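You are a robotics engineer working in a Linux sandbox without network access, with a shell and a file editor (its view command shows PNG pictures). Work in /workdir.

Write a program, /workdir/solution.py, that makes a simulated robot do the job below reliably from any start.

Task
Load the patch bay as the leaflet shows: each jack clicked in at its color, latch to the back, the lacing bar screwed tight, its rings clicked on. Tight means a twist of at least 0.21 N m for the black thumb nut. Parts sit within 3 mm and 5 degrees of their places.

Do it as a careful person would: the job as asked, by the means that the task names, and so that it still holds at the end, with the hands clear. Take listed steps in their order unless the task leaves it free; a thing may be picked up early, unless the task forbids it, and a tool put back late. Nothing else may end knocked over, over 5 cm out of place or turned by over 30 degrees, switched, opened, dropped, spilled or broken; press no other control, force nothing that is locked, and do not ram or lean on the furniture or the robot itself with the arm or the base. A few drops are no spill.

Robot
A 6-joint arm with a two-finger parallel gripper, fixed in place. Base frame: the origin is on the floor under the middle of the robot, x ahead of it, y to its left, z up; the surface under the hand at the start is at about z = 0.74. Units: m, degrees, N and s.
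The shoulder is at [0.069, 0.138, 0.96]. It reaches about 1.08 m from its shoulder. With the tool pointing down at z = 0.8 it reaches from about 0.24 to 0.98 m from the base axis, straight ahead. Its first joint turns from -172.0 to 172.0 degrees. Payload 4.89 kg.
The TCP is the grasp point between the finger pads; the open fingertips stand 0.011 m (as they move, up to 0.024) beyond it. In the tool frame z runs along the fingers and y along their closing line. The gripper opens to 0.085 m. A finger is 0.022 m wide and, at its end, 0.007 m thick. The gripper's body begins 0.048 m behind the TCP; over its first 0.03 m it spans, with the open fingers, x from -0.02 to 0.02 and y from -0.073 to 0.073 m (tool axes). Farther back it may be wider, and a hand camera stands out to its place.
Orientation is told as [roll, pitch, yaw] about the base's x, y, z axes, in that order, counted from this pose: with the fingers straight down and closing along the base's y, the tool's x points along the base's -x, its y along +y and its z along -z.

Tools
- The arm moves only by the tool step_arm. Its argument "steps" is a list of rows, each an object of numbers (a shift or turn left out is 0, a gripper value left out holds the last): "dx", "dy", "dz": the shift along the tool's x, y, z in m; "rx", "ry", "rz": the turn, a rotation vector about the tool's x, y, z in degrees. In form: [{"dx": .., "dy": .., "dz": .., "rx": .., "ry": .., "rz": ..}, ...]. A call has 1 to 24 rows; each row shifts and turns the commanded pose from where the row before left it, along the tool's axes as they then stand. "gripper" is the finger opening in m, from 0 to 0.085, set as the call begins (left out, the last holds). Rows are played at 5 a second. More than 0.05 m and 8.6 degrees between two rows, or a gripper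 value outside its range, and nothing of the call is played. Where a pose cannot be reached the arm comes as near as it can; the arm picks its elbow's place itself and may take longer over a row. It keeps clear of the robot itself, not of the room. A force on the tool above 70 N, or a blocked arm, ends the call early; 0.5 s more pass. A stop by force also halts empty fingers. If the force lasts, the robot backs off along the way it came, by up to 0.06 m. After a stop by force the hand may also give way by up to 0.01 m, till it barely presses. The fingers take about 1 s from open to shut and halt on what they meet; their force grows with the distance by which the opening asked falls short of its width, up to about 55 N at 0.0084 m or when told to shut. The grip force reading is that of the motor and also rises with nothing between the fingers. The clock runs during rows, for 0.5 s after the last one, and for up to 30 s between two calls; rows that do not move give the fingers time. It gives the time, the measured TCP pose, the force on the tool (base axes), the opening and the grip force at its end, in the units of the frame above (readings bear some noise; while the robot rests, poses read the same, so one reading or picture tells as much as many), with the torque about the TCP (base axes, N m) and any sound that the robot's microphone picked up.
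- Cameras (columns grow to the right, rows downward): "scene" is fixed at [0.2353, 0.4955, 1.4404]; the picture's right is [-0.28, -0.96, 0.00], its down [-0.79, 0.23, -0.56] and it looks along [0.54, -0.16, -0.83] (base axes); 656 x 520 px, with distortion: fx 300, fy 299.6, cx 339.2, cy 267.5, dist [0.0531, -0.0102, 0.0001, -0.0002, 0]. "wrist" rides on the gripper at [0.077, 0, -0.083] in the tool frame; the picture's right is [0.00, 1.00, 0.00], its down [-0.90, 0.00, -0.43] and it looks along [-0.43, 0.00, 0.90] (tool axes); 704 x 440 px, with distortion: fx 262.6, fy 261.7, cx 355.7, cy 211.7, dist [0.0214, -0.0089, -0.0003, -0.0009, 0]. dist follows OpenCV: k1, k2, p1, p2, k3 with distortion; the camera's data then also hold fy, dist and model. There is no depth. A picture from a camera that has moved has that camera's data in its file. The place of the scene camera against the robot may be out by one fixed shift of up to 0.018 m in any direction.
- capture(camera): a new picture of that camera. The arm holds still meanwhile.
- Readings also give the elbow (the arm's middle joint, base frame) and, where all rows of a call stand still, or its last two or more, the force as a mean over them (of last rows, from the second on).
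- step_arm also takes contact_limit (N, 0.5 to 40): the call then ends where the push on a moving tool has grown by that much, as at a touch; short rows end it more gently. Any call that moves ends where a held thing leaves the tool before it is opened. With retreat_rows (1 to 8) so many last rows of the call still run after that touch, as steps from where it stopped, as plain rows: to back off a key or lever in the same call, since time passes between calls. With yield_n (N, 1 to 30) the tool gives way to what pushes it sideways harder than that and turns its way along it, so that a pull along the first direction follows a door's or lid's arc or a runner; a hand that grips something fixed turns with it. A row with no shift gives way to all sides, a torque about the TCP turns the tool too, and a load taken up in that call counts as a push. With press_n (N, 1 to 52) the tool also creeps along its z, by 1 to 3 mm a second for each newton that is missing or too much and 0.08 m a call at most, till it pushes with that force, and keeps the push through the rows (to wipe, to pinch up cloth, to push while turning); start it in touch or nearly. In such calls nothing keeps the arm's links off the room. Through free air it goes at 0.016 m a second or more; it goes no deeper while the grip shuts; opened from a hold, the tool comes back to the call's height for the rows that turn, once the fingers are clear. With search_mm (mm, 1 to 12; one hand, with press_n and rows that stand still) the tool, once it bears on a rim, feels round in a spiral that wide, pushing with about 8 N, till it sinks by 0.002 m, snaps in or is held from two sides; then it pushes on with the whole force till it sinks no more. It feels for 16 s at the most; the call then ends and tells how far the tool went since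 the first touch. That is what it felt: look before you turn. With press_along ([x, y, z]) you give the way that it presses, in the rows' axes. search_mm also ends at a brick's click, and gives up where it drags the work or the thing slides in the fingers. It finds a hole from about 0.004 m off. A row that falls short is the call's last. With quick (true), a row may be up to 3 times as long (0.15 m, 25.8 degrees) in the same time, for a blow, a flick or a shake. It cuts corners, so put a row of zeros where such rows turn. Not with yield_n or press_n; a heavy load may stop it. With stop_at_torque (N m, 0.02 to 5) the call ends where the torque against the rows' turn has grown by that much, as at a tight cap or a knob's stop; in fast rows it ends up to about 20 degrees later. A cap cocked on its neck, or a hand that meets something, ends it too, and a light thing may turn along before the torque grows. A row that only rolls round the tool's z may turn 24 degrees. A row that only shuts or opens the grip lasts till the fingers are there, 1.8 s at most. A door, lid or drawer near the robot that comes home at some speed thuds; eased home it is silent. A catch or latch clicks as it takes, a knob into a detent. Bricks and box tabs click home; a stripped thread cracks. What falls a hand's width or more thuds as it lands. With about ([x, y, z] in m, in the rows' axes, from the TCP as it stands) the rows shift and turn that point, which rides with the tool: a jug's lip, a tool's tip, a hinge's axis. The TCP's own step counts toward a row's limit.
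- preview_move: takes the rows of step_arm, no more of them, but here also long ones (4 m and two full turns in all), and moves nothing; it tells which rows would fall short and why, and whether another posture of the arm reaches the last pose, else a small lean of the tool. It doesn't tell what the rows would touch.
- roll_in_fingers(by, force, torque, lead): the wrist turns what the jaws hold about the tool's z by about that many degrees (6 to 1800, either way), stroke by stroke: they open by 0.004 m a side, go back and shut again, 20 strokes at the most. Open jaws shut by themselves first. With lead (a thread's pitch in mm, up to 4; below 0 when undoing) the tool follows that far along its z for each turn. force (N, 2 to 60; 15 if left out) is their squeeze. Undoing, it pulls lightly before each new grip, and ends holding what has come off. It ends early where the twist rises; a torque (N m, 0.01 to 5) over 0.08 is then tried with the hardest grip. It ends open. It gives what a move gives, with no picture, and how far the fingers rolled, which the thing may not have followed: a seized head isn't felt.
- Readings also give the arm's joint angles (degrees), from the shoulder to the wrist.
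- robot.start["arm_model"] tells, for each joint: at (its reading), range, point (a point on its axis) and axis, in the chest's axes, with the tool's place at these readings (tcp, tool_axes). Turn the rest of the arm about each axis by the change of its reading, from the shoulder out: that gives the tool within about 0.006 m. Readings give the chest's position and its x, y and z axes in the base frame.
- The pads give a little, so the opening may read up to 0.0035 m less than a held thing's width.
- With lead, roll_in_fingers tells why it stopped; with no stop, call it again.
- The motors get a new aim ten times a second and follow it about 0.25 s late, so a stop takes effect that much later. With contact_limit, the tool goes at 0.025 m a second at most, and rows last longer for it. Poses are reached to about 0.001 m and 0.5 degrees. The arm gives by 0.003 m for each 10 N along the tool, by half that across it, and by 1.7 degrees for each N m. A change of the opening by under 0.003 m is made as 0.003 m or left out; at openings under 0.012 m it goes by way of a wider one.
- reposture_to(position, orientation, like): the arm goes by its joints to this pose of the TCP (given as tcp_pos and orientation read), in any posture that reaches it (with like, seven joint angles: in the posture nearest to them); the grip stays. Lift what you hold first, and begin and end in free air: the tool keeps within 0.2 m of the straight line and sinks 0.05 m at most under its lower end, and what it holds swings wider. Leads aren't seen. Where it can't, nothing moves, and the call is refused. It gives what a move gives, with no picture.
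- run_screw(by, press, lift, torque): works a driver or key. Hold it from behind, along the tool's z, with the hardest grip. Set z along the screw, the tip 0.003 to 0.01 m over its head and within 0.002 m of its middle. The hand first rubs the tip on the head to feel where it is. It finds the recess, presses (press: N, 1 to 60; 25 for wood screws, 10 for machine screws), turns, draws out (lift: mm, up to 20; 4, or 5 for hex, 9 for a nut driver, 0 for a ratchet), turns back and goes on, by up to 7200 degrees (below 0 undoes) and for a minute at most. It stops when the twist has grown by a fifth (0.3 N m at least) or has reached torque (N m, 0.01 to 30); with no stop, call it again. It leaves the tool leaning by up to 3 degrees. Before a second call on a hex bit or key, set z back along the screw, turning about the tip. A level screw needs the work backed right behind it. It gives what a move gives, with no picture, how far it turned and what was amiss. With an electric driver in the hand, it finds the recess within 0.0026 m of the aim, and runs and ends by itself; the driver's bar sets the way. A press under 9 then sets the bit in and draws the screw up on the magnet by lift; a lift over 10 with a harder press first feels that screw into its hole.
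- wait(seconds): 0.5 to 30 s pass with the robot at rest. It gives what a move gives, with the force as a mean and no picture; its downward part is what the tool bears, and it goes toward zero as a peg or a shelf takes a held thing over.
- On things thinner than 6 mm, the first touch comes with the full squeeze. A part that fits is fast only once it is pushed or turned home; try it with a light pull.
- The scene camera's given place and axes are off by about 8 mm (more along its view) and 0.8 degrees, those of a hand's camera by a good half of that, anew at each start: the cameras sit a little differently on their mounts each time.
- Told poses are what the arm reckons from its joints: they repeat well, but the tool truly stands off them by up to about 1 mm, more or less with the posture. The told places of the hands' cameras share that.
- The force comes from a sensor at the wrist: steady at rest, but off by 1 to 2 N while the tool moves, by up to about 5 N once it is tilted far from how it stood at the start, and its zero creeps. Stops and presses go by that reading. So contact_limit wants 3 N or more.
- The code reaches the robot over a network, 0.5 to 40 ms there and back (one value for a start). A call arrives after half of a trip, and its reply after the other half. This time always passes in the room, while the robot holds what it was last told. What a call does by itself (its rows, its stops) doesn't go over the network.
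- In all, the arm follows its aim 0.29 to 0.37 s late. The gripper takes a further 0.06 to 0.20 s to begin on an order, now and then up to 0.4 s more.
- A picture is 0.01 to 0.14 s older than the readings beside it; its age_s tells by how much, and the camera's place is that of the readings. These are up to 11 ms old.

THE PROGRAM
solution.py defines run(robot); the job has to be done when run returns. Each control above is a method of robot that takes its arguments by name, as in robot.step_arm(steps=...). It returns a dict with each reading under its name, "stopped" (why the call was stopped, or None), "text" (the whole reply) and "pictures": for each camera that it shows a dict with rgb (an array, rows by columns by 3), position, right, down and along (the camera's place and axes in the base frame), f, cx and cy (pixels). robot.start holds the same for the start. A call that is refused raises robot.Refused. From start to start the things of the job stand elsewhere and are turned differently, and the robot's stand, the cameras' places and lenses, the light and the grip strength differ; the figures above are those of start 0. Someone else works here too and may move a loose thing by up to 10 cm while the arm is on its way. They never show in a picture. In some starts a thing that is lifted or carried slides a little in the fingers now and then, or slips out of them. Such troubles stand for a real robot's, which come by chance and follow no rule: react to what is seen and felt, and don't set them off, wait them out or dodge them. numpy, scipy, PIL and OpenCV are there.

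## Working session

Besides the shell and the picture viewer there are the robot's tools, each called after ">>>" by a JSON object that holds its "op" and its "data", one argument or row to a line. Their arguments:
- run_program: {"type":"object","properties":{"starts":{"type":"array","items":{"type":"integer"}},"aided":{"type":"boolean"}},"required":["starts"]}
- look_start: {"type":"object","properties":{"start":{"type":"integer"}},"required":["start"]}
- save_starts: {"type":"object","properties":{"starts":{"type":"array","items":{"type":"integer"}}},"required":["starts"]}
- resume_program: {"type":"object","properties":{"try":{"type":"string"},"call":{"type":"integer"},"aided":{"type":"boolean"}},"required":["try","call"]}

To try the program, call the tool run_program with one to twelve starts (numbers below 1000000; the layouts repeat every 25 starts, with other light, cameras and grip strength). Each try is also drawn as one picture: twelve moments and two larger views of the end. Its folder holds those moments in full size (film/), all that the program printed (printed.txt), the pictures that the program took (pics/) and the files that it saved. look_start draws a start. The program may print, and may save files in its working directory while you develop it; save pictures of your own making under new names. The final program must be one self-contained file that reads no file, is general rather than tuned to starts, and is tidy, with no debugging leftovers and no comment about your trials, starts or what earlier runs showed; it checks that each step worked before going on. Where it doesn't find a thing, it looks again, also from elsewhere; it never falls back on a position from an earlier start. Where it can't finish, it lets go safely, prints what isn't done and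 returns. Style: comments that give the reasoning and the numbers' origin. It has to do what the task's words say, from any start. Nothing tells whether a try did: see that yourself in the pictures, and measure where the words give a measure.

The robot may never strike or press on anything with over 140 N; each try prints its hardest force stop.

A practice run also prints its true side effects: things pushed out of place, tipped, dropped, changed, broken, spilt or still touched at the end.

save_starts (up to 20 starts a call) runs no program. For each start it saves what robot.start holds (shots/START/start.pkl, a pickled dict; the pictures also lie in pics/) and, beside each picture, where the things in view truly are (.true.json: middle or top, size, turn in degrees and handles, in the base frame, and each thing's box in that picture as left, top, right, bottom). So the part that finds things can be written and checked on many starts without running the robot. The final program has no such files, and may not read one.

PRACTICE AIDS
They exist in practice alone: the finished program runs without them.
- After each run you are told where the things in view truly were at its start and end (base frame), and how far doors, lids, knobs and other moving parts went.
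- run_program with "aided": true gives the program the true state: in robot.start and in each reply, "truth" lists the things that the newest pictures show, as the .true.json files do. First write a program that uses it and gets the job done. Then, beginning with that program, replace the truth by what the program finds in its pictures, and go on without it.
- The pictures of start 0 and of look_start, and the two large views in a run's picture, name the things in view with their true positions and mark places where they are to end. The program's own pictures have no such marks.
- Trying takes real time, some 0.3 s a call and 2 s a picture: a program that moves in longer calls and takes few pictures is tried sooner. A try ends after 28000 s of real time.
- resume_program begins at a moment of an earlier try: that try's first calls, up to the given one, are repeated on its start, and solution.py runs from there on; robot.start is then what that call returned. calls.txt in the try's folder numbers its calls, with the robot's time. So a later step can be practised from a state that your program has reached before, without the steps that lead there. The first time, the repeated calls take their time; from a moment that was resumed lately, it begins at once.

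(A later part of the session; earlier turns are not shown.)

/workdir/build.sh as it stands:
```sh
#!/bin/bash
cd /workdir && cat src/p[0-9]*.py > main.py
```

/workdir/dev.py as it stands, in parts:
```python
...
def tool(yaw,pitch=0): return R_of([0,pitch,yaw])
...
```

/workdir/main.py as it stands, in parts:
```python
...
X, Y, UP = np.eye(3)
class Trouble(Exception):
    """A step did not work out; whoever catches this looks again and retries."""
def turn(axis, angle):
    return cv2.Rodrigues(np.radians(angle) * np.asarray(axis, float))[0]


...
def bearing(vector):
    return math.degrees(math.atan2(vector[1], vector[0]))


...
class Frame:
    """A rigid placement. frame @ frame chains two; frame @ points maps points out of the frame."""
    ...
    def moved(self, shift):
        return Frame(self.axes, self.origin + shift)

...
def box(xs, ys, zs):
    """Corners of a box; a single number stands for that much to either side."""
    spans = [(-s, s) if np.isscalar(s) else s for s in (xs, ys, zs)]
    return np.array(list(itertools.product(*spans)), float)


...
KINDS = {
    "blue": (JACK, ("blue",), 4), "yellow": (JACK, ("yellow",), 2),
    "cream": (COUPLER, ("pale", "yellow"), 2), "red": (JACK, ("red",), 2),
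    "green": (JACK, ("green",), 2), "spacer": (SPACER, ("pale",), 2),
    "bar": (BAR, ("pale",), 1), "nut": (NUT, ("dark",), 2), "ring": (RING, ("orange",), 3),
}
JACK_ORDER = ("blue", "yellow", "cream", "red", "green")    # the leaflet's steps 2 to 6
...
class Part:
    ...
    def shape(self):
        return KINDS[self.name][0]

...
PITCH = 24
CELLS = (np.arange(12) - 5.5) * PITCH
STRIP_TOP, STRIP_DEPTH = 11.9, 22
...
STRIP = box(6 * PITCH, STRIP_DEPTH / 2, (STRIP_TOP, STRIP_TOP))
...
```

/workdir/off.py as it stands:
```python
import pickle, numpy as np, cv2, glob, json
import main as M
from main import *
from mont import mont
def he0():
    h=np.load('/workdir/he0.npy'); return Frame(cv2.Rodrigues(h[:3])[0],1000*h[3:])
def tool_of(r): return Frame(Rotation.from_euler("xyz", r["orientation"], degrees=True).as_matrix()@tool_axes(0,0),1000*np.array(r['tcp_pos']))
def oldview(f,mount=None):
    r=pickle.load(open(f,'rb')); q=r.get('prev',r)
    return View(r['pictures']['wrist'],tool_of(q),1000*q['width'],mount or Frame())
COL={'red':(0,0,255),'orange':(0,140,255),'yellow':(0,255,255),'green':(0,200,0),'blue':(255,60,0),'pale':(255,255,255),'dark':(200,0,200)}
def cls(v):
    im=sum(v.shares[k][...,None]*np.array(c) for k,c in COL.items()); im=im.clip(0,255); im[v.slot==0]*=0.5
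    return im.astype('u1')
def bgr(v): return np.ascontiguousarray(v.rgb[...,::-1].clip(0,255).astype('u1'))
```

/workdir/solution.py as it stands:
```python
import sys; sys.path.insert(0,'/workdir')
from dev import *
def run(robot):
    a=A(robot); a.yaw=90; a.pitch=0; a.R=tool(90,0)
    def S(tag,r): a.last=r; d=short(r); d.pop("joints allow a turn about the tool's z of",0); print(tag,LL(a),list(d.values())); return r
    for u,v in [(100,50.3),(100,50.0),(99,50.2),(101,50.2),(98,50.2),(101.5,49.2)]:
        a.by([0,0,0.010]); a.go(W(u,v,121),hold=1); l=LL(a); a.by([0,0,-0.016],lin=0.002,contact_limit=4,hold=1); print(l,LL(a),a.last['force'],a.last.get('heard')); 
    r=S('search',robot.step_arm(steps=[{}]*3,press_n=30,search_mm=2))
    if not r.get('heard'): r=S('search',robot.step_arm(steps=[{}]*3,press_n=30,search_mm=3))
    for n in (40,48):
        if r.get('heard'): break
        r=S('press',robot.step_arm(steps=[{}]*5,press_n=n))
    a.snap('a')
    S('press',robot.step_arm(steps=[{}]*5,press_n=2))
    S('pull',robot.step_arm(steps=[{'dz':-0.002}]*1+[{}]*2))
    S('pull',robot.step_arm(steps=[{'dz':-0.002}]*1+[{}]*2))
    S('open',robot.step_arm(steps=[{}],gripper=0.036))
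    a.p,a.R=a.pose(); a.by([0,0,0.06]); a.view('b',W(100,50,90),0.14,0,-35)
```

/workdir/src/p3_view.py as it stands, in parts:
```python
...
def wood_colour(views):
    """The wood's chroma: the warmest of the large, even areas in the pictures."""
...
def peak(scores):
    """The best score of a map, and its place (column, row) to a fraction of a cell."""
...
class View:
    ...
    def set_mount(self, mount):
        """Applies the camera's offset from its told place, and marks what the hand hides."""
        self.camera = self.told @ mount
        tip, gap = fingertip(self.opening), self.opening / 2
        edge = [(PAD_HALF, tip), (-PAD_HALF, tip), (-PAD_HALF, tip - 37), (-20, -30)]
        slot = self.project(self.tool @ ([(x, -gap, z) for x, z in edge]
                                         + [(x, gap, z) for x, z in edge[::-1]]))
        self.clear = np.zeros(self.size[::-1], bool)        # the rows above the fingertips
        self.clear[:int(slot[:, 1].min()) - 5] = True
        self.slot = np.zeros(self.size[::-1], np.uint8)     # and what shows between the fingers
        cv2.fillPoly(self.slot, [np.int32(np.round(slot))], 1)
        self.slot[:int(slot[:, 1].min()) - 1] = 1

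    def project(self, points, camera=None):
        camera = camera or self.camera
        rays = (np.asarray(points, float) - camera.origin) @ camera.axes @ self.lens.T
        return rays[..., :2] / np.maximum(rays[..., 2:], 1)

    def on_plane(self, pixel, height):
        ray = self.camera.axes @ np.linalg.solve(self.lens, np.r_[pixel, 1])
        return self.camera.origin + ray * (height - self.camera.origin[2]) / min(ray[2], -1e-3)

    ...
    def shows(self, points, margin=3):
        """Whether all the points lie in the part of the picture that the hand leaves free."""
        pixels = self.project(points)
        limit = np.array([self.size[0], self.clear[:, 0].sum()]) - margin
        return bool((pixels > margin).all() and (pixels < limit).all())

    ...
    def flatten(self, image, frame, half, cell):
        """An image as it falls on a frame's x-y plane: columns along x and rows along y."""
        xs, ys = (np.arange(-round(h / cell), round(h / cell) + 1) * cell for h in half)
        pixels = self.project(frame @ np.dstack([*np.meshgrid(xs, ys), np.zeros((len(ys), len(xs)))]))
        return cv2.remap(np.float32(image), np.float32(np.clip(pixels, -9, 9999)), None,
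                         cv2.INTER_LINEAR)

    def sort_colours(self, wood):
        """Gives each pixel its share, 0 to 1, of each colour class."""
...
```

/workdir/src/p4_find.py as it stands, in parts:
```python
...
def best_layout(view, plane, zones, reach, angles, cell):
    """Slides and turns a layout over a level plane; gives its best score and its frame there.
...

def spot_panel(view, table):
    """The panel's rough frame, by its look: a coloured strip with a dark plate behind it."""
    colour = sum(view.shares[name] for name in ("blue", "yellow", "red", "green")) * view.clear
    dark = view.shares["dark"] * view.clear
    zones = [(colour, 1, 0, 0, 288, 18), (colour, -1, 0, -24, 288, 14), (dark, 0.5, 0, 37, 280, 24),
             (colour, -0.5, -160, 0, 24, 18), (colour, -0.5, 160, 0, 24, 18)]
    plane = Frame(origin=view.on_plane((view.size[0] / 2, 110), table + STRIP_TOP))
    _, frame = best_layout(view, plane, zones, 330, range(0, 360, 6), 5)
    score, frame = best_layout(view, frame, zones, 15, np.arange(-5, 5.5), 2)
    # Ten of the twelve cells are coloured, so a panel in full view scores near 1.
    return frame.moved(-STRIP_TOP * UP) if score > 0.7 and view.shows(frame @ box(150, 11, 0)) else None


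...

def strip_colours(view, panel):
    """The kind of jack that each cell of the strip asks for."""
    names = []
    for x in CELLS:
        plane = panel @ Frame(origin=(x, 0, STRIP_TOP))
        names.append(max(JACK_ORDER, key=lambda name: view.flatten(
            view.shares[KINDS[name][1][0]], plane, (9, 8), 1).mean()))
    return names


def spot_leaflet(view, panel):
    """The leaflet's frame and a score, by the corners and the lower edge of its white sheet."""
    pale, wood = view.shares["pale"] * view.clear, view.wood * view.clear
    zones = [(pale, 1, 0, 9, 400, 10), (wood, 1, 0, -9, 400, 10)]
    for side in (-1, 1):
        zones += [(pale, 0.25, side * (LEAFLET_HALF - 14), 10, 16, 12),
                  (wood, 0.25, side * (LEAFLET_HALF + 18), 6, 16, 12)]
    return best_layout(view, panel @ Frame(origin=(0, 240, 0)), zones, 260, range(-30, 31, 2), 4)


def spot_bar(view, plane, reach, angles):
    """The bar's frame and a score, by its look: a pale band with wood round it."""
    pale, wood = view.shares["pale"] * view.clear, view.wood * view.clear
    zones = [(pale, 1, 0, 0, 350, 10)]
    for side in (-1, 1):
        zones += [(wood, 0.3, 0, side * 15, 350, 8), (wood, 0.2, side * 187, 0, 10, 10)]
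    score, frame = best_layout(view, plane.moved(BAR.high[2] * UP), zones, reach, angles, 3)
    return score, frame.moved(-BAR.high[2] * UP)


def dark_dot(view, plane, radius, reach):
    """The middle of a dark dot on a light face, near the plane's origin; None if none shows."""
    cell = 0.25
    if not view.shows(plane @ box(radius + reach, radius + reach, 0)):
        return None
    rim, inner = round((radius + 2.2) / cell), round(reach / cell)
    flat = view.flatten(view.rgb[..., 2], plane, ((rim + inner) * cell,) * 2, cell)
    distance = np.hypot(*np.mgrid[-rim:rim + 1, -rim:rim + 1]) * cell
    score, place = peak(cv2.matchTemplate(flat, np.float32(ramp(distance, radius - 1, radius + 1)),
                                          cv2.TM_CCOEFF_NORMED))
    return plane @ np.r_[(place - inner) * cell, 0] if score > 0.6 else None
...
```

```bash
cd /workdir; cat runs/009_start0/solution.py; cat runs/010_start0/solution.py;  grep -l "pitch\|45" runs/01[5-8]_start0/solution.py; cat runs/017_start0/solution.py
```

```text
import sys; sys.path.insert(0,'/workdir')
from dev import *
def run(robot):
    a=A(robot); a.yaw=90; a.pitch=0
    a.go(W(12.7,33.8,40+34.5+3),90,0,hold=2,tag='over port')
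    for i in range(22):
        a.by([0,0,-0.001],hold=1); a.rep(str(i))
        if 'click' in a.last['text']: print(a.last['text'],a.last.keys())
        if a.last['force'][2]>45: break
    a.snap('a0'); tr(a,'green',a.p)
    a.go(a.pose()[0],hold=1,tag='relax')
    a.by([0,0,0.002],hold=1,tag='pull')
    a.by([0,0,-0.002],hold=1,tag='back')
    a.grip(0.03,tag='open'); a.by([0,0,0.04],hold=1); a.snap('a1'); tr(a,'green',a.p)
import sys; sys.path.insert(0,'/workdir')
from dev import *
def run(robot):
    a=A(robot); a.yaw=90; a.pitch=0
    def L(): return np.round(np.array([EU,EV,EZ])@(a.pose()[0]-O)*1000,1)
    for u,v in [(12.7,33.8),(13.2,33.8),(13.7,33.8),(14.2,33.8),(14.7,33.8),(13.5,33),(13.5,33.4),(13.5,34.3),(13.5,34.8),(13.5,35.3)]:
        a.go(W(u,v,40+34.5+3),90,0,hold=1)
        a.go(W(u,v,40+34.5+1),hold=1); l0=L()
        a.by([0,0,-0.006],lin=0.001,contact_limit=5,hold=1); print(u,v,l0,L(),a.last['force'])
        a.by([0,0,0.008])
    a.go(W(12,35,40+34.5+2),90,0,hold=1)
    a.by([0,0,-0.006],lin=0.001,contact_limit=3,tag='touch')
    a.last=robot.step_arm(steps=[{}]*3,press_n=25,search_mm=3); print(a.last['text']); print(L()); print(a.last.keys())
    a.snap('a0'); tr(a,'green',a.p)
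    a.last=robot.step_arm(steps=[{}]*5,press_n=45); a.rep('press45'); print(L())
    a.last=robot.step_arm(steps=[{}]*2); a.rep('still')
    a.p,a.R=a.pose()
    a.by([0,0,0.001],hold=1,tag='pull'); a.by([0,0,0.002],hold=1,tag='pull')
    a.grip(0.03,tag='open'); a.by([0,0,0.04],hold=1,tag='up'); a.snap('a1'); tr(a,'green',a.p)
runs/015_start0/solution.py
runs/016_start0/solution.py
runs/017_start0/solution.py
runs/018_start0/solution.py
import sys; sys.path.insert(0,'/workdir')
from dev import *
def run(robot):
    a=A(robot)
    def S(tag,r): a.last=r; d=short(r); d.pop("joints allow a turn about the tool's z of",0); print(tag,LL(a),list(d.values())); return r
    a.go([0.62,0.1,0.95],0,0); a.grip(0.048)
    yw=-102.6; g=np.array([0.7005,0.1179,0.752]); G=np.array([-0.002,0,0.018])
    R=tool(yw,45); p=g-R@G
    a.go(p-R[:,2]*0.08+[0,0,0.05],yw,45); a.go(p-R[:,2]*0.05); a.snap('r0'); a.go(p,hold=1,tag='at'); a.snap('r1'); a.grip(0,tag='grip'); a.by([0,0,0.12]); a.snap('r2')
    s=np.array([0.6,-0.02,0.754]); yw=0; R=tool(yw,-45); p=s-R@G
    a.go(p+[0,0,0.1],yw,-45); a.go(p+[0,0,0.006],hold=1); a.snap('r3'); a.by([0,0,-0.012],lin=0.002,contact_limit=4,tag='touch'); print(p)
    a.grip(0.048); a.by(-R[:,2]*0.06); a.snap('r4')
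    a.view('r5',s,0.12,0,-35); a.view('r6',s,0.12,90,-35); a.view('r7',s,0.16,90,25)
    a.go(s+[0,0,0.1],90,0); a.grip(0.04); a.go([s[0],s[1],0.74+0.0235+0.010],hold=1,tag='at'); a.snap('r8'); a.grip(0,tag='grip'); a.by([0,0,0.14]); a.snap('r9')
    a.go(W(104,50.6,90+33.5+20),90,0); a.go(W(104,50.6,90+33.5+3),hold=1); a.snap('r10')
    a.by([0,0,-0.025],lin=0.002,contact_limit=4,hold=1); S('touch',a.last); a.snap('r11')
```

```bash
cd /workdir; cat mont.py; python - <<'E'
import cv2,numpy as np,glob
ims=[cv2.resize(cv2.imread(glob.glob(f'shots/{s}/pics/*scene.png')[0]),(394,312),interpolation=cv2.INTER_AREA) for s in range(20)]
cv2.imwrite('v/a.png',np.vstack([np.hstack(ims[i*5:i*5+5]) for i in range(4)]))
E
```

```text
import cv2, numpy as np, sys
def mont(ims, cols, scale=1.0):
    ims=[cv2.resize(i,None,fx=scale,fy=scale,interpolation=cv2.INTER_AREA if scale<1 else cv2.INTER_CUBIC) for i in ims]
    h=max(i.shape[0] for i in ims); w=max(i.shape[1] for i in ims)
    rows=(len(ims)+cols-1)//cols
    M=np.zeros((rows*h,cols*w,3),np.uint8)
    for k,i in enumerate(ims):
        r,c=divmod(k,cols); M[r*h:r*h+i.shape[0],c*w:c*w+i.shape[1]]=i
    return M
if __name__=='__main__':
    out=sys.argv[1]; cols=int(sys.argv[2]); sc=float(sys.argv[3])
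    ims=[]
    for f in sys.argv[4:]:
        i=cv2.imread(f); cv2.putText(i,f[-32:],(3,14),0,0.45,(0,255,255),1); ims.append(i)
    cv2.imwrite(out,mont(ims,cols,sc))
```

View /workdir/v/a.png

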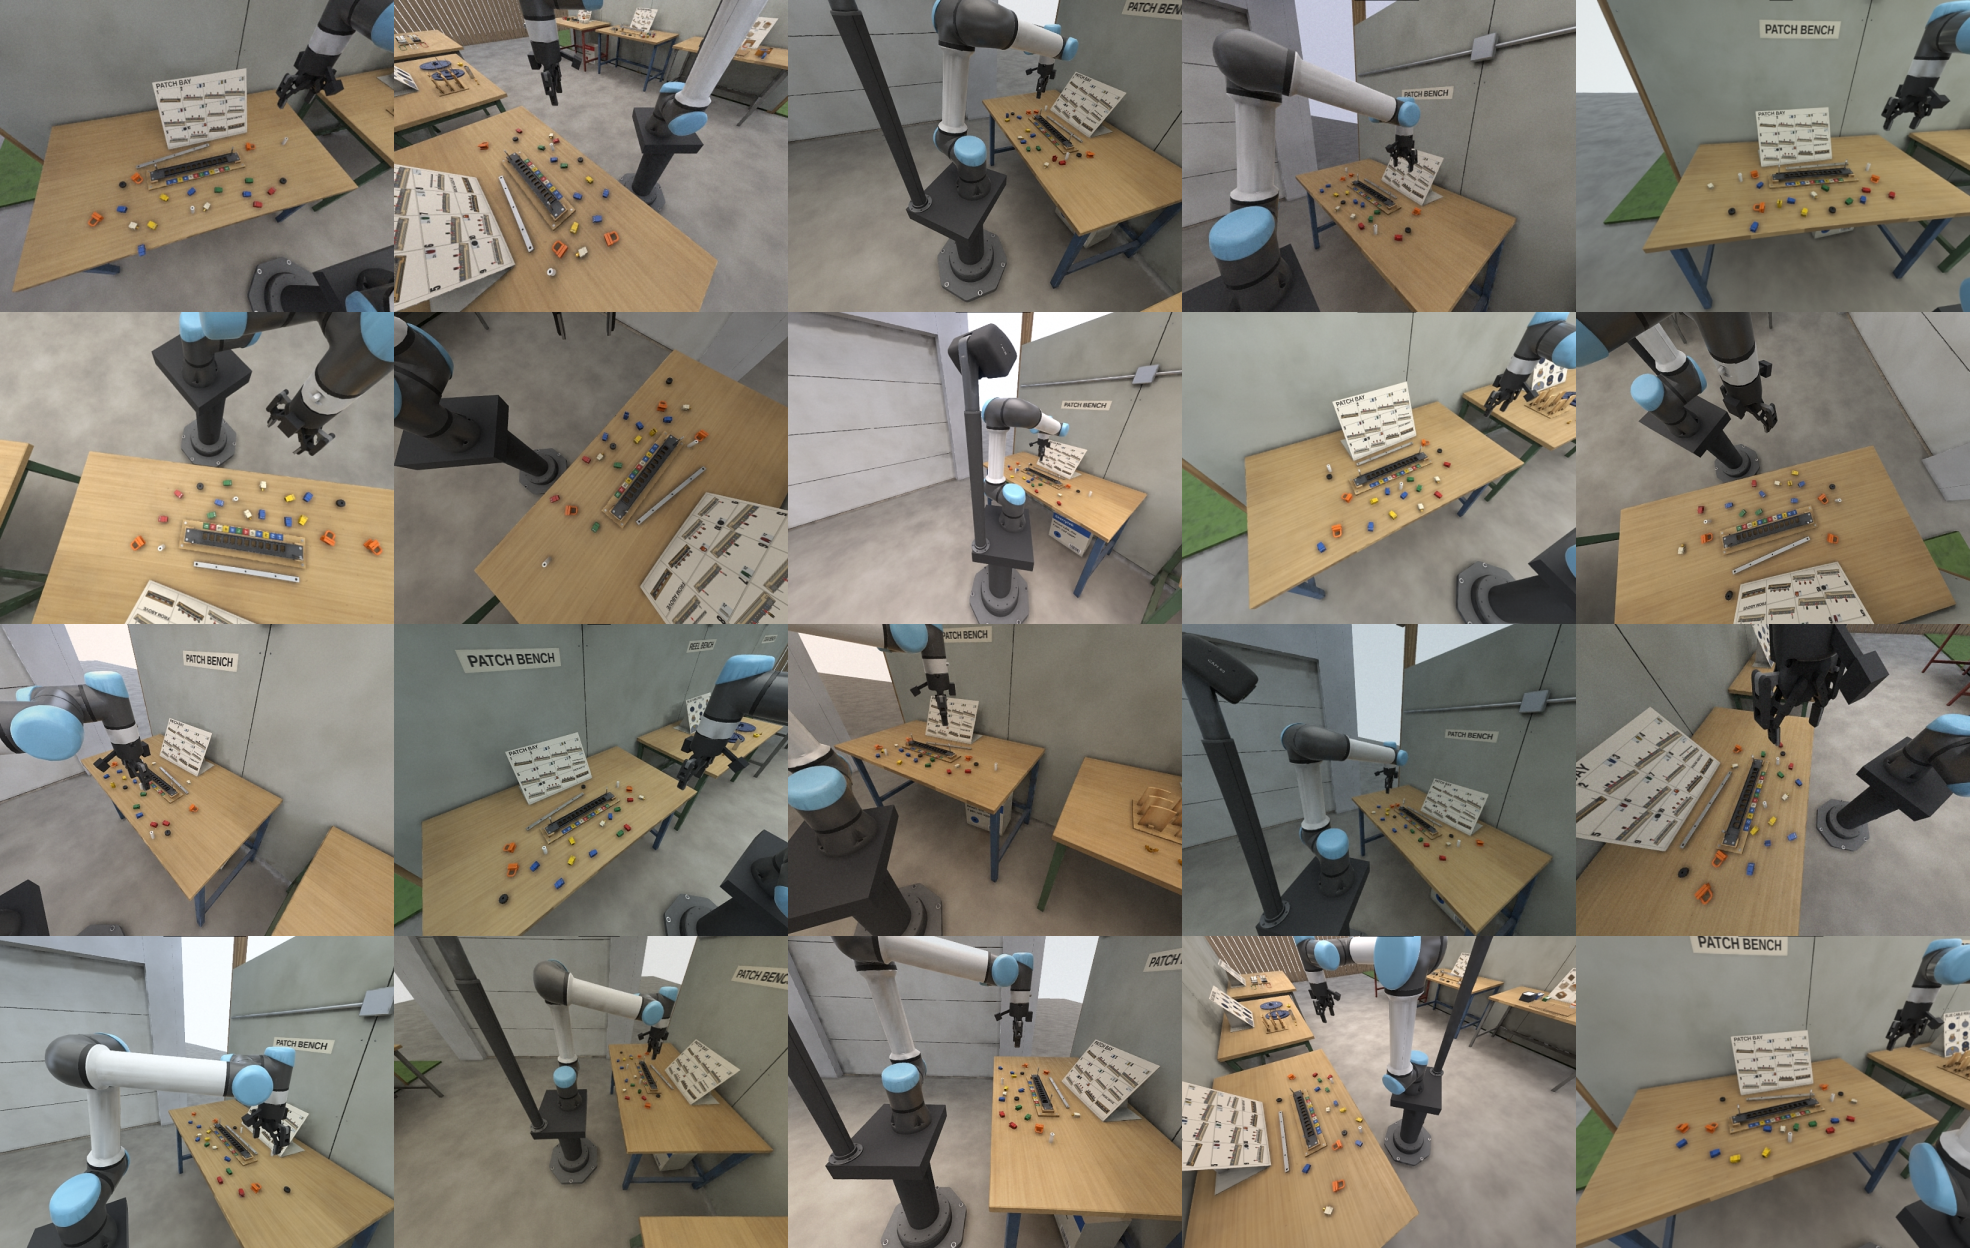

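```bash
cd /workdir; python - <<'E'
import re
s=open('src/p4_find.py').read()
a=s.index('def spot_panel'); b=s.index('def spot_leaflet')
new='''def strip_colours(view, panel):
    """The kind of jack that each cell of the strip asks for."""
    names = []
    for x in CELLS:
        plane = panel @ Frame(origin=(x, 0, STRIP_TOP))
        names.append(max(JACK_ORDER, key=lambda name: view.flatten(
            view.shares[KINDS[name][1][0]], plane, (8, 7), 1).mean()))
    return names


def spot_panel(view, floor):
    """The panel's rough frame, by its look: a coloured strip with a dark plate behind it."""
    colour = sum(view.shares[name] for name in ("blue", "yellow", "red", "green")) * view.clear
    dark, wood = view.shares["dark"] * view.clear, view.wood * view.clear
    zones = [(colour, 1, 0, 0, 288, 18), (wood, 0.6, 0, -24, 288, 14), (dark, 0.5, 0, 37, 280, 24),
             (wood, 0.4, -160, 0, 24, 14), (wood, 0.4, 160, 0, 24, 14)]
    plane = Frame(origin=view.on_plane((view.size[0] / 2, view.rows / 2), floor + STRIP_TOP))
    _, frame = best_layout(view, plane, zones, 330, range(0, 360, 5), 5)
    _, frame = best_layout(view, frame, zones, 30, np.arange(-5, 5.5), 2)
    panel = frame.moved(-STRIP_TOP * UP)
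    names = strip_colours(view, panel)
    # It is the panel if the strip asks for just the jacks that there are.
    if view.shows(panel @ STRIP) and all(names.count(name) == KINDS[name][2] for name in JACK_ORDER):
        return panel
    return None


FINE = 0.3      # mm per pixel of the flattened strip; a cell's pitch is a whole number of these


def strip_picture(view, panel):
    return view.flatten(view.rgb, panel @ Frame(origin=(0, 0, STRIP_TOP)), (165, 24), FINE)


def strip_marks(view, panel, sample, reach):
    """Where the sample's cells show in a view, as rows of (x on the strip, column, row)."""
    flat, marks, slack = strip_picture(view, panel), [], round(reach / FINE)
    for x in CELLS:
        # The patch spans the cell with its number, and a little of the neighbours' colours.
        middle, size = np.array(flat.shape[1::-1]) // 2 + (round(x / FINE), 0), np.array([89, 65])
        patch = cv2.getRectSubPix(sample, size.tolist(), middle.tolist())
        around = cv2.getRectSubPix(flat, (size + 2 * slack).tolist(), middle.tolist())
        score, place = peak(cv2.matchTemplate(around, patch, cv2.TM_CCOEFF_NORMED))
        plane = panel @ Frame(origin=np.r_[(place - slack) * FINE + (x, 0), STRIP_TOP])
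        if score > 0.8 and np.abs(place - slack).max() < slack and view.shows(plane @ box(13, 10, 0)):
            marks.append((x, *view.project(plane.origin)))
    return np.reshape(marks, (-1, 3))


def strip_middle(sample):
    """How far the strip's middle lies from the sample's, by the colour edges round its cells."""
    sample = cv2.GaussianBlur(sample, (0, 0), 1.5)
    dy, dx = (np.linalg.norm(g, axis=2) for g in np.gradient(sample, axis=(0, 1)))
    rows, columns = np.array(dx.shape) // 2
    steps, side, end = np.arange(-20, 21), round(PITCH / 2 / FINE), round(STRIP_DEPTH / 2 / FINE)
    along = dx[rows - 25:rows + 26].mean(0)[columns + side * np.arange(-12, 13, 2)[:, None] + steps]
    across = dy[:, columns - 480:columns + 481].mean(1)[rows + np.array([[-end], [end]]) + steps]
    return (peak(np.add.outer(across.sum(0), along.sum(0)))[1] - 20) * FINE


def calibrate(views, panel):
    """Fits the camera's mount and the panel's frame to views of the strip from several sides.

    The camera sits some 5 mm and 0.5 degrees off its told place, while the parts need 1 mm. Gives
    the mount, the panel's frame and the pixels by which the marks typically miss.
    """
    def frames(values):
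        return (Frame(turn(values[:3], 1), values[3:6]),
                Frame(turn(UP, panel.yaw + values[6]), panel.origin + values[7:10]))

    def misses(values):
        mount, frame = frames(values)
        # The sample's scale is free, since it is only as true as the height it was made for.
        points = [frame @ (np.outer(m[:, 0] * (1 + values[10] / 150), X) + STRIP_TOP * UP) for m in marks]
        return np.concatenate([(view.project(p, view.told @ mount) - m[:, 1:]).ravel()
                               for view, p, m in zip(views, points, marks)])

    sample = strip_picture(views[0], panel)
    for reach in (11, 6, 3, 3):
        marks = [strip_marks(view, panel, sample, reach) for view in views]
        if sum(len(m) >= 6 for m in marks) < 5:
            raise Trouble("too few views show the colour strip")
        fit = least_squares(misses, np.zeros(11), loss="soft_l1", f_scale=0.4)
        mount, panel = frames(fit.x)
        for view in views:
            view.set_mount(mount)
        sample = np.median([strip_picture(v, panel) for v in views if v.shows(panel @ STRIP)], axis=0)
    return mount, panel @ Frame(origin=np.r_[strip_middle(sample), 0]), np.median(np.abs(fit.fun))


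'''
s=s[:a]+new+s[b:]
open('src/p4_find.py','w').write(s)
s=open('src/p3_view.py').read()
s=s.replace('''        self.clear = np.zeros(self.size[::-1], bool)        # the rows above the fingertips
        self.clear[:int(slot[:, 1].min()) - 5] = True
''','''        self.rows = int(slot[:, 1].min()) - 5
        self.clear = np.zeros(self.size[::-1], bool)        # the rows above the fingertips
        self.clear[:self.rows] = True
''').replace("self.slot[:int(slot[:, 1].min()) - 1] = 1","self.slot[:self.rows + 4] = 1").replace("limit = np.array([self.size[0], self.clear[:, 0].sum()]) - margin","limit = np.array([self.size[0], self.rows]) - margin")
open('src/p3_view.py','w').write(s)
E
./build.sh; cat > t2.py <<'E'
from off import *
import time
V=[oldview(f'runs/006_start0/P{k}.pkl') for k in range(19)]
w=wood_colour(V[:3])
for v in V: v.sort_colours(w)
for k,v in enumerate(V):
    p=spot_panel(v,740); z=v.tool.axes[:,2]
    print(k,v.tool.origin.round(),round(v.tool.yaw),round(np.degrees(np.arccos(-z[2]))),p and (p.origin.round(1),round(p.yaw,1)))
for sub in (range(19),[0,1,2,3,4,5,6,7],[0,2,4,6,8,10,12,14],[0,3,5,7,9,11,13,15,17]):
    S=[V[k] for k in sub]
    for v in S: v.set_mount(Frame())
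    t=time.time(); m,p,e=calibrate(S,spot_panel(S[0],740))
    print(Rotation.from_matrix(m.axes).as_rotvec(degrees=True).round(2),m.origin.round(1),p.origin.round(2),round(p.yaw,2),round(e,3),time.time()-t)
E
python t2.py
```

```text
0 [679. 390. 932.] 0 13 (array([604.6, 398.5, 740. ]), -90.0)
1 [679. 300. 872.] 0 13 (array([604.5, 402.2, 740. ]), -90.0)
2 [679. 480. 872.] 0 13 (array([605.6, 401.5, 740. ]), -90.0)
3 [628. 480. 904.] 0 10 (array([606.3, 399. , 740. ]), -90.0)
4 [627. 300. 904.] 0 10 (array([605.2, 394.5, 740. ]), -90.0)
5 [725. 388. 882.] 0 34 (array([600.2, 399.6, 740. ]), -90.0)
6 [659. 425. 911.] 45 12 (array([603.1, 388.6, 740. ]), -86.0)
7 [620. 442. 911.] -270 13 None
8 [621. 525. 890.] 90 1 None
9 [621. 348. 892.] 90 20 None
10 [579. 423. 909.] -220 14 (array([617. , 371.2, 740. ]), -92.0)
11 [567. 397. 909.] -190 14 (array([617.8, 401. , 740. ]), -90.0)
12 [659. 350. 912.] -45 12 (array([605.7, 398.8, 740. ]), -93.0)
13 [621. 333. 910.] -90 13 None
14 [621. 249. 890.] -90 1 None
15 [621. 428. 893.] -90 20 None
16 [582. 349. 909.] -135 14 (array([616.9, 414. , 740. ]), -87.0)
17 [676. 547. 881.] 0 12 None
18 [676. 227. 881.] 0 12 None
[-0.37  0.26  0.38] [-2.1  5.8 -2.8] [611.9  401.47 740.01] -90.33 0.069 3.906491756439209
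[-0.33  0.26  0.4 ] [-2.   6.1 -2.6] [612.07 401.46 740.03] -90.38 0.071 1.8505301475524902
[-0.49  0.29  0.33] [-2.1  5.3 -2.6] [611.97 399.39 739.58] -90.23 0.088 1.6688013076782227
[-0.03  0.23  0.48] [-2.   7.5 -2.7] [611.86 401.41 740.27] -90.46 0.071 1.8560564517974854
```

```bash
cd /workdir; cat > t2.py <<'E'
from off import *
V=[oldview(f'runs/006_start0/P{k}.pkl',he0()) for k in range(19)]
p=Frame(turn(UP,-89.93),(611.6,400.3,740))
S=np.median([strip_picture(v,p) for v in V if v.shows(p@STRIP)],axis=0)
im=cv2.resize(S[...,::-1].clip(0,255).astype('u1'),None,fx=1.7,fy=1.7,interpolation=cv2.INTER_CUBIC)
s=cv2.GaussianBlur(S,(0,0),1.5)
dy,dx=(np.linalg.norm(g,axis=2) for g in np.gradient(s,axis=(0,1)))
g=lambda a:cv2.resize(cv2.cvtColor((a*15).clip(0,255).astype('u1'),cv2.COLOR_GRAY2BGR),None,fx=1.7,fy=1.7)
cv2.imwrite('v/a.png',np.vstack([im,g(dx),g(dy)]))
print(strip_middle(S))
r,c=np.array(dx.shape)//2
print(dx[r-25:r+26].mean(0)[c+40*np.arange(-12,13,2)[:,None]+np.arange(-10,11)].sum(0).round())
print(dy[:,c-480:c+481].mean(1).round(1)[r-50:r+51])
E
python t2.py
```

```text
[-1.17563642 -0.02524268]
[ 56.  75.  96. 116. 133. 145. 149. 146. 140. 137. 137. 139. 143. 145.
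 141. 129. 110.  86.  64.  46.  33.]
[ 2.8  2.6  2.4  2.1  1.8  1.2  1.3  3.4  5.6  5.2  3.   8.5 15.3 17.6
 15.7 13.6 13.  13.6 13.  10.2  6.7  3.8  2.3  1.7  1.2  0.8  0.7  0.8
  0.8  1.   1.8  3.7  6.4  9.  10.5 10.   7.4  4.6  4.8  6.6  7.3  6.6
  4.9  3.3  2.8  2.9  3.4  3.6  3.5  3.1  2.6  2.4  2.4  2.9  3.5  3.8
  3.8  3.6  3.6  4.   4.6  5.   5.5  5.8  6.7  7.7  7.5  6.2  4.6  3.3
  2.3  1.8  1.5  1.3  1.1  1.2  1.6  2.2  3.3  5.2  8.1 11.  12.2 11.2
 10.6 11.9 15.5 16.7 13.8  8.6  3.7  1.9  2.8  3.1  3.   3.1  3.9  5.
  5.7  5.8  6. ]
```

View /workdir/v/a.png

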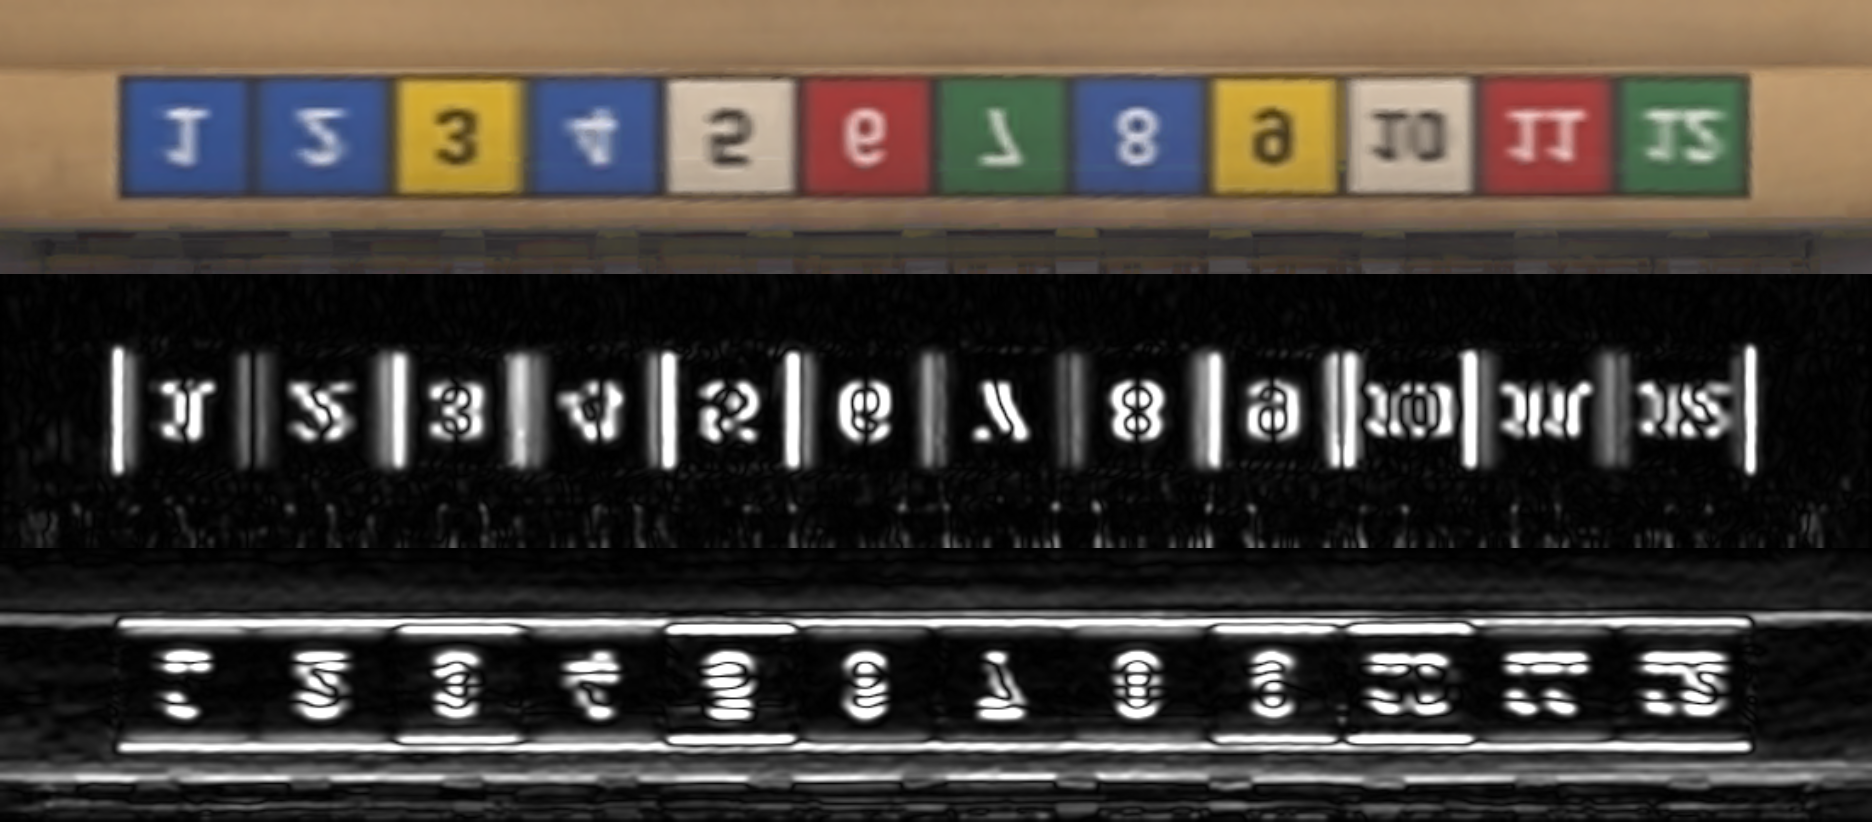

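```bash
cd /workdir; python - <<'E'
s=open('src/p4_find.py').read()
a=s.index('def strip_middle'); b=s.index('def calibrate')
new='''def strip_offset(sample):
    """The strip's frame within the sample, by the dark borders round its cells."""
    smooth, steps = cv2.GaussianBlur(sample, (0, 0), 1.5), np.arange(-15, 16)
    # A border has two edges about 2 mm apart; the second blur melts them into one.
    dy, dx = (cv2.GaussianBlur(np.linalg.norm(slope, axis=2), (0, 0), 1.2 / FINE)
              for slope in np.gradient(smooth, axis=(0, 1)))
    row, column = np.array(dx.shape) // 2
    side, end, half = (round(length / FINE) for length in (PITCH, STRIP_DEPTH / 2, 6 * PITCH))
    along = sum(dx[row - 25:row + 26, column + k * side + steps].sum(0) for k in range(-6, 7))
    shifts = []
    for first in (column - half, column):
        across = sum(dy[row + k * end + steps, first:first + half].sum(1) for k in (-1, 1))
        shifts.append((peak(np.add.outer(across, along))[1] - 15) * FINE)
    skew = bearing(shifts[1] - shifts[0] + (6 * PITCH, 0))
    return Frame(turn(UP, skew), np.r_[np.mean(shifts, axis=0), 0])


'''
s=s[:a]+new+s[b:]
s=s.replace("    return mount, panel @ Frame(origin=np.r_[strip_middle(sample), 0]), np.median(np.abs(fit.fun))","    return mount, panel @ strip_offset(sample), np.median(np.abs(fit.fun))")
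open('src/p4_find.py','w').write(s)
E
./build.sh; cat > t2.py <<'E'
from off import *
import time
V=[oldview(f'runs/006_start0/P{k}.pkl') for k in range(19)]
w=wood_colour(V[:3])
for v in V: v.sort_colours(w)
for sub in (range(19),[0,1,2,3,4,5,6,7],[0,2,4,6,8,10,12,14],[0,3,5,7,9,11,13,15,17],[6,0,3,5,12,7,13],[12,0,3,5,6,7,13]):
    S=[V[k] for k in sub]
    for v in S: v.set_mount(Frame())
    t=time.time(); m,p,e=calibrate(S,spot_panel(S[0],740))
    print(Rotation.from_matrix(m.axes).as_rotvec(degrees=True).round(2),m.origin.round(1),p.origin.round(2),round(p.yaw,2),round(e,3),time.time()-t)
E
python t2.py
```

```text
[-0.37  0.26  0.38] [-2.1  5.8 -2.8] [611.59 400.5  740.01] -89.98 0.069 3.641680955886841
[-0.33  0.26  0.4 ] [-2.   6.1 -2.6] [611.71 400.56 740.03] -90.0 0.071 1.8063085079193115
[-0.49  0.29  0.33] [-2.1  5.3 -2.6] [611.66 400.37 739.58] -89.91 0.088 1.5986838340759277
[-0.03  0.23  0.48] [-2.   7.5 -2.7] [611.51 400.52 740.27] -90.06 0.071 1.8001067638397217
[-0.38  0.27  0.34] [-2.   5.8 -2.8] [610.73 398.27 740.38] -87.24 0.073 1.4349291324615479
[-0.29  0.19  0.38] [-1.7  6.2 -2.4] [612.06 398.19 740.17] -91.55 0.087 1.4846761226654053
```

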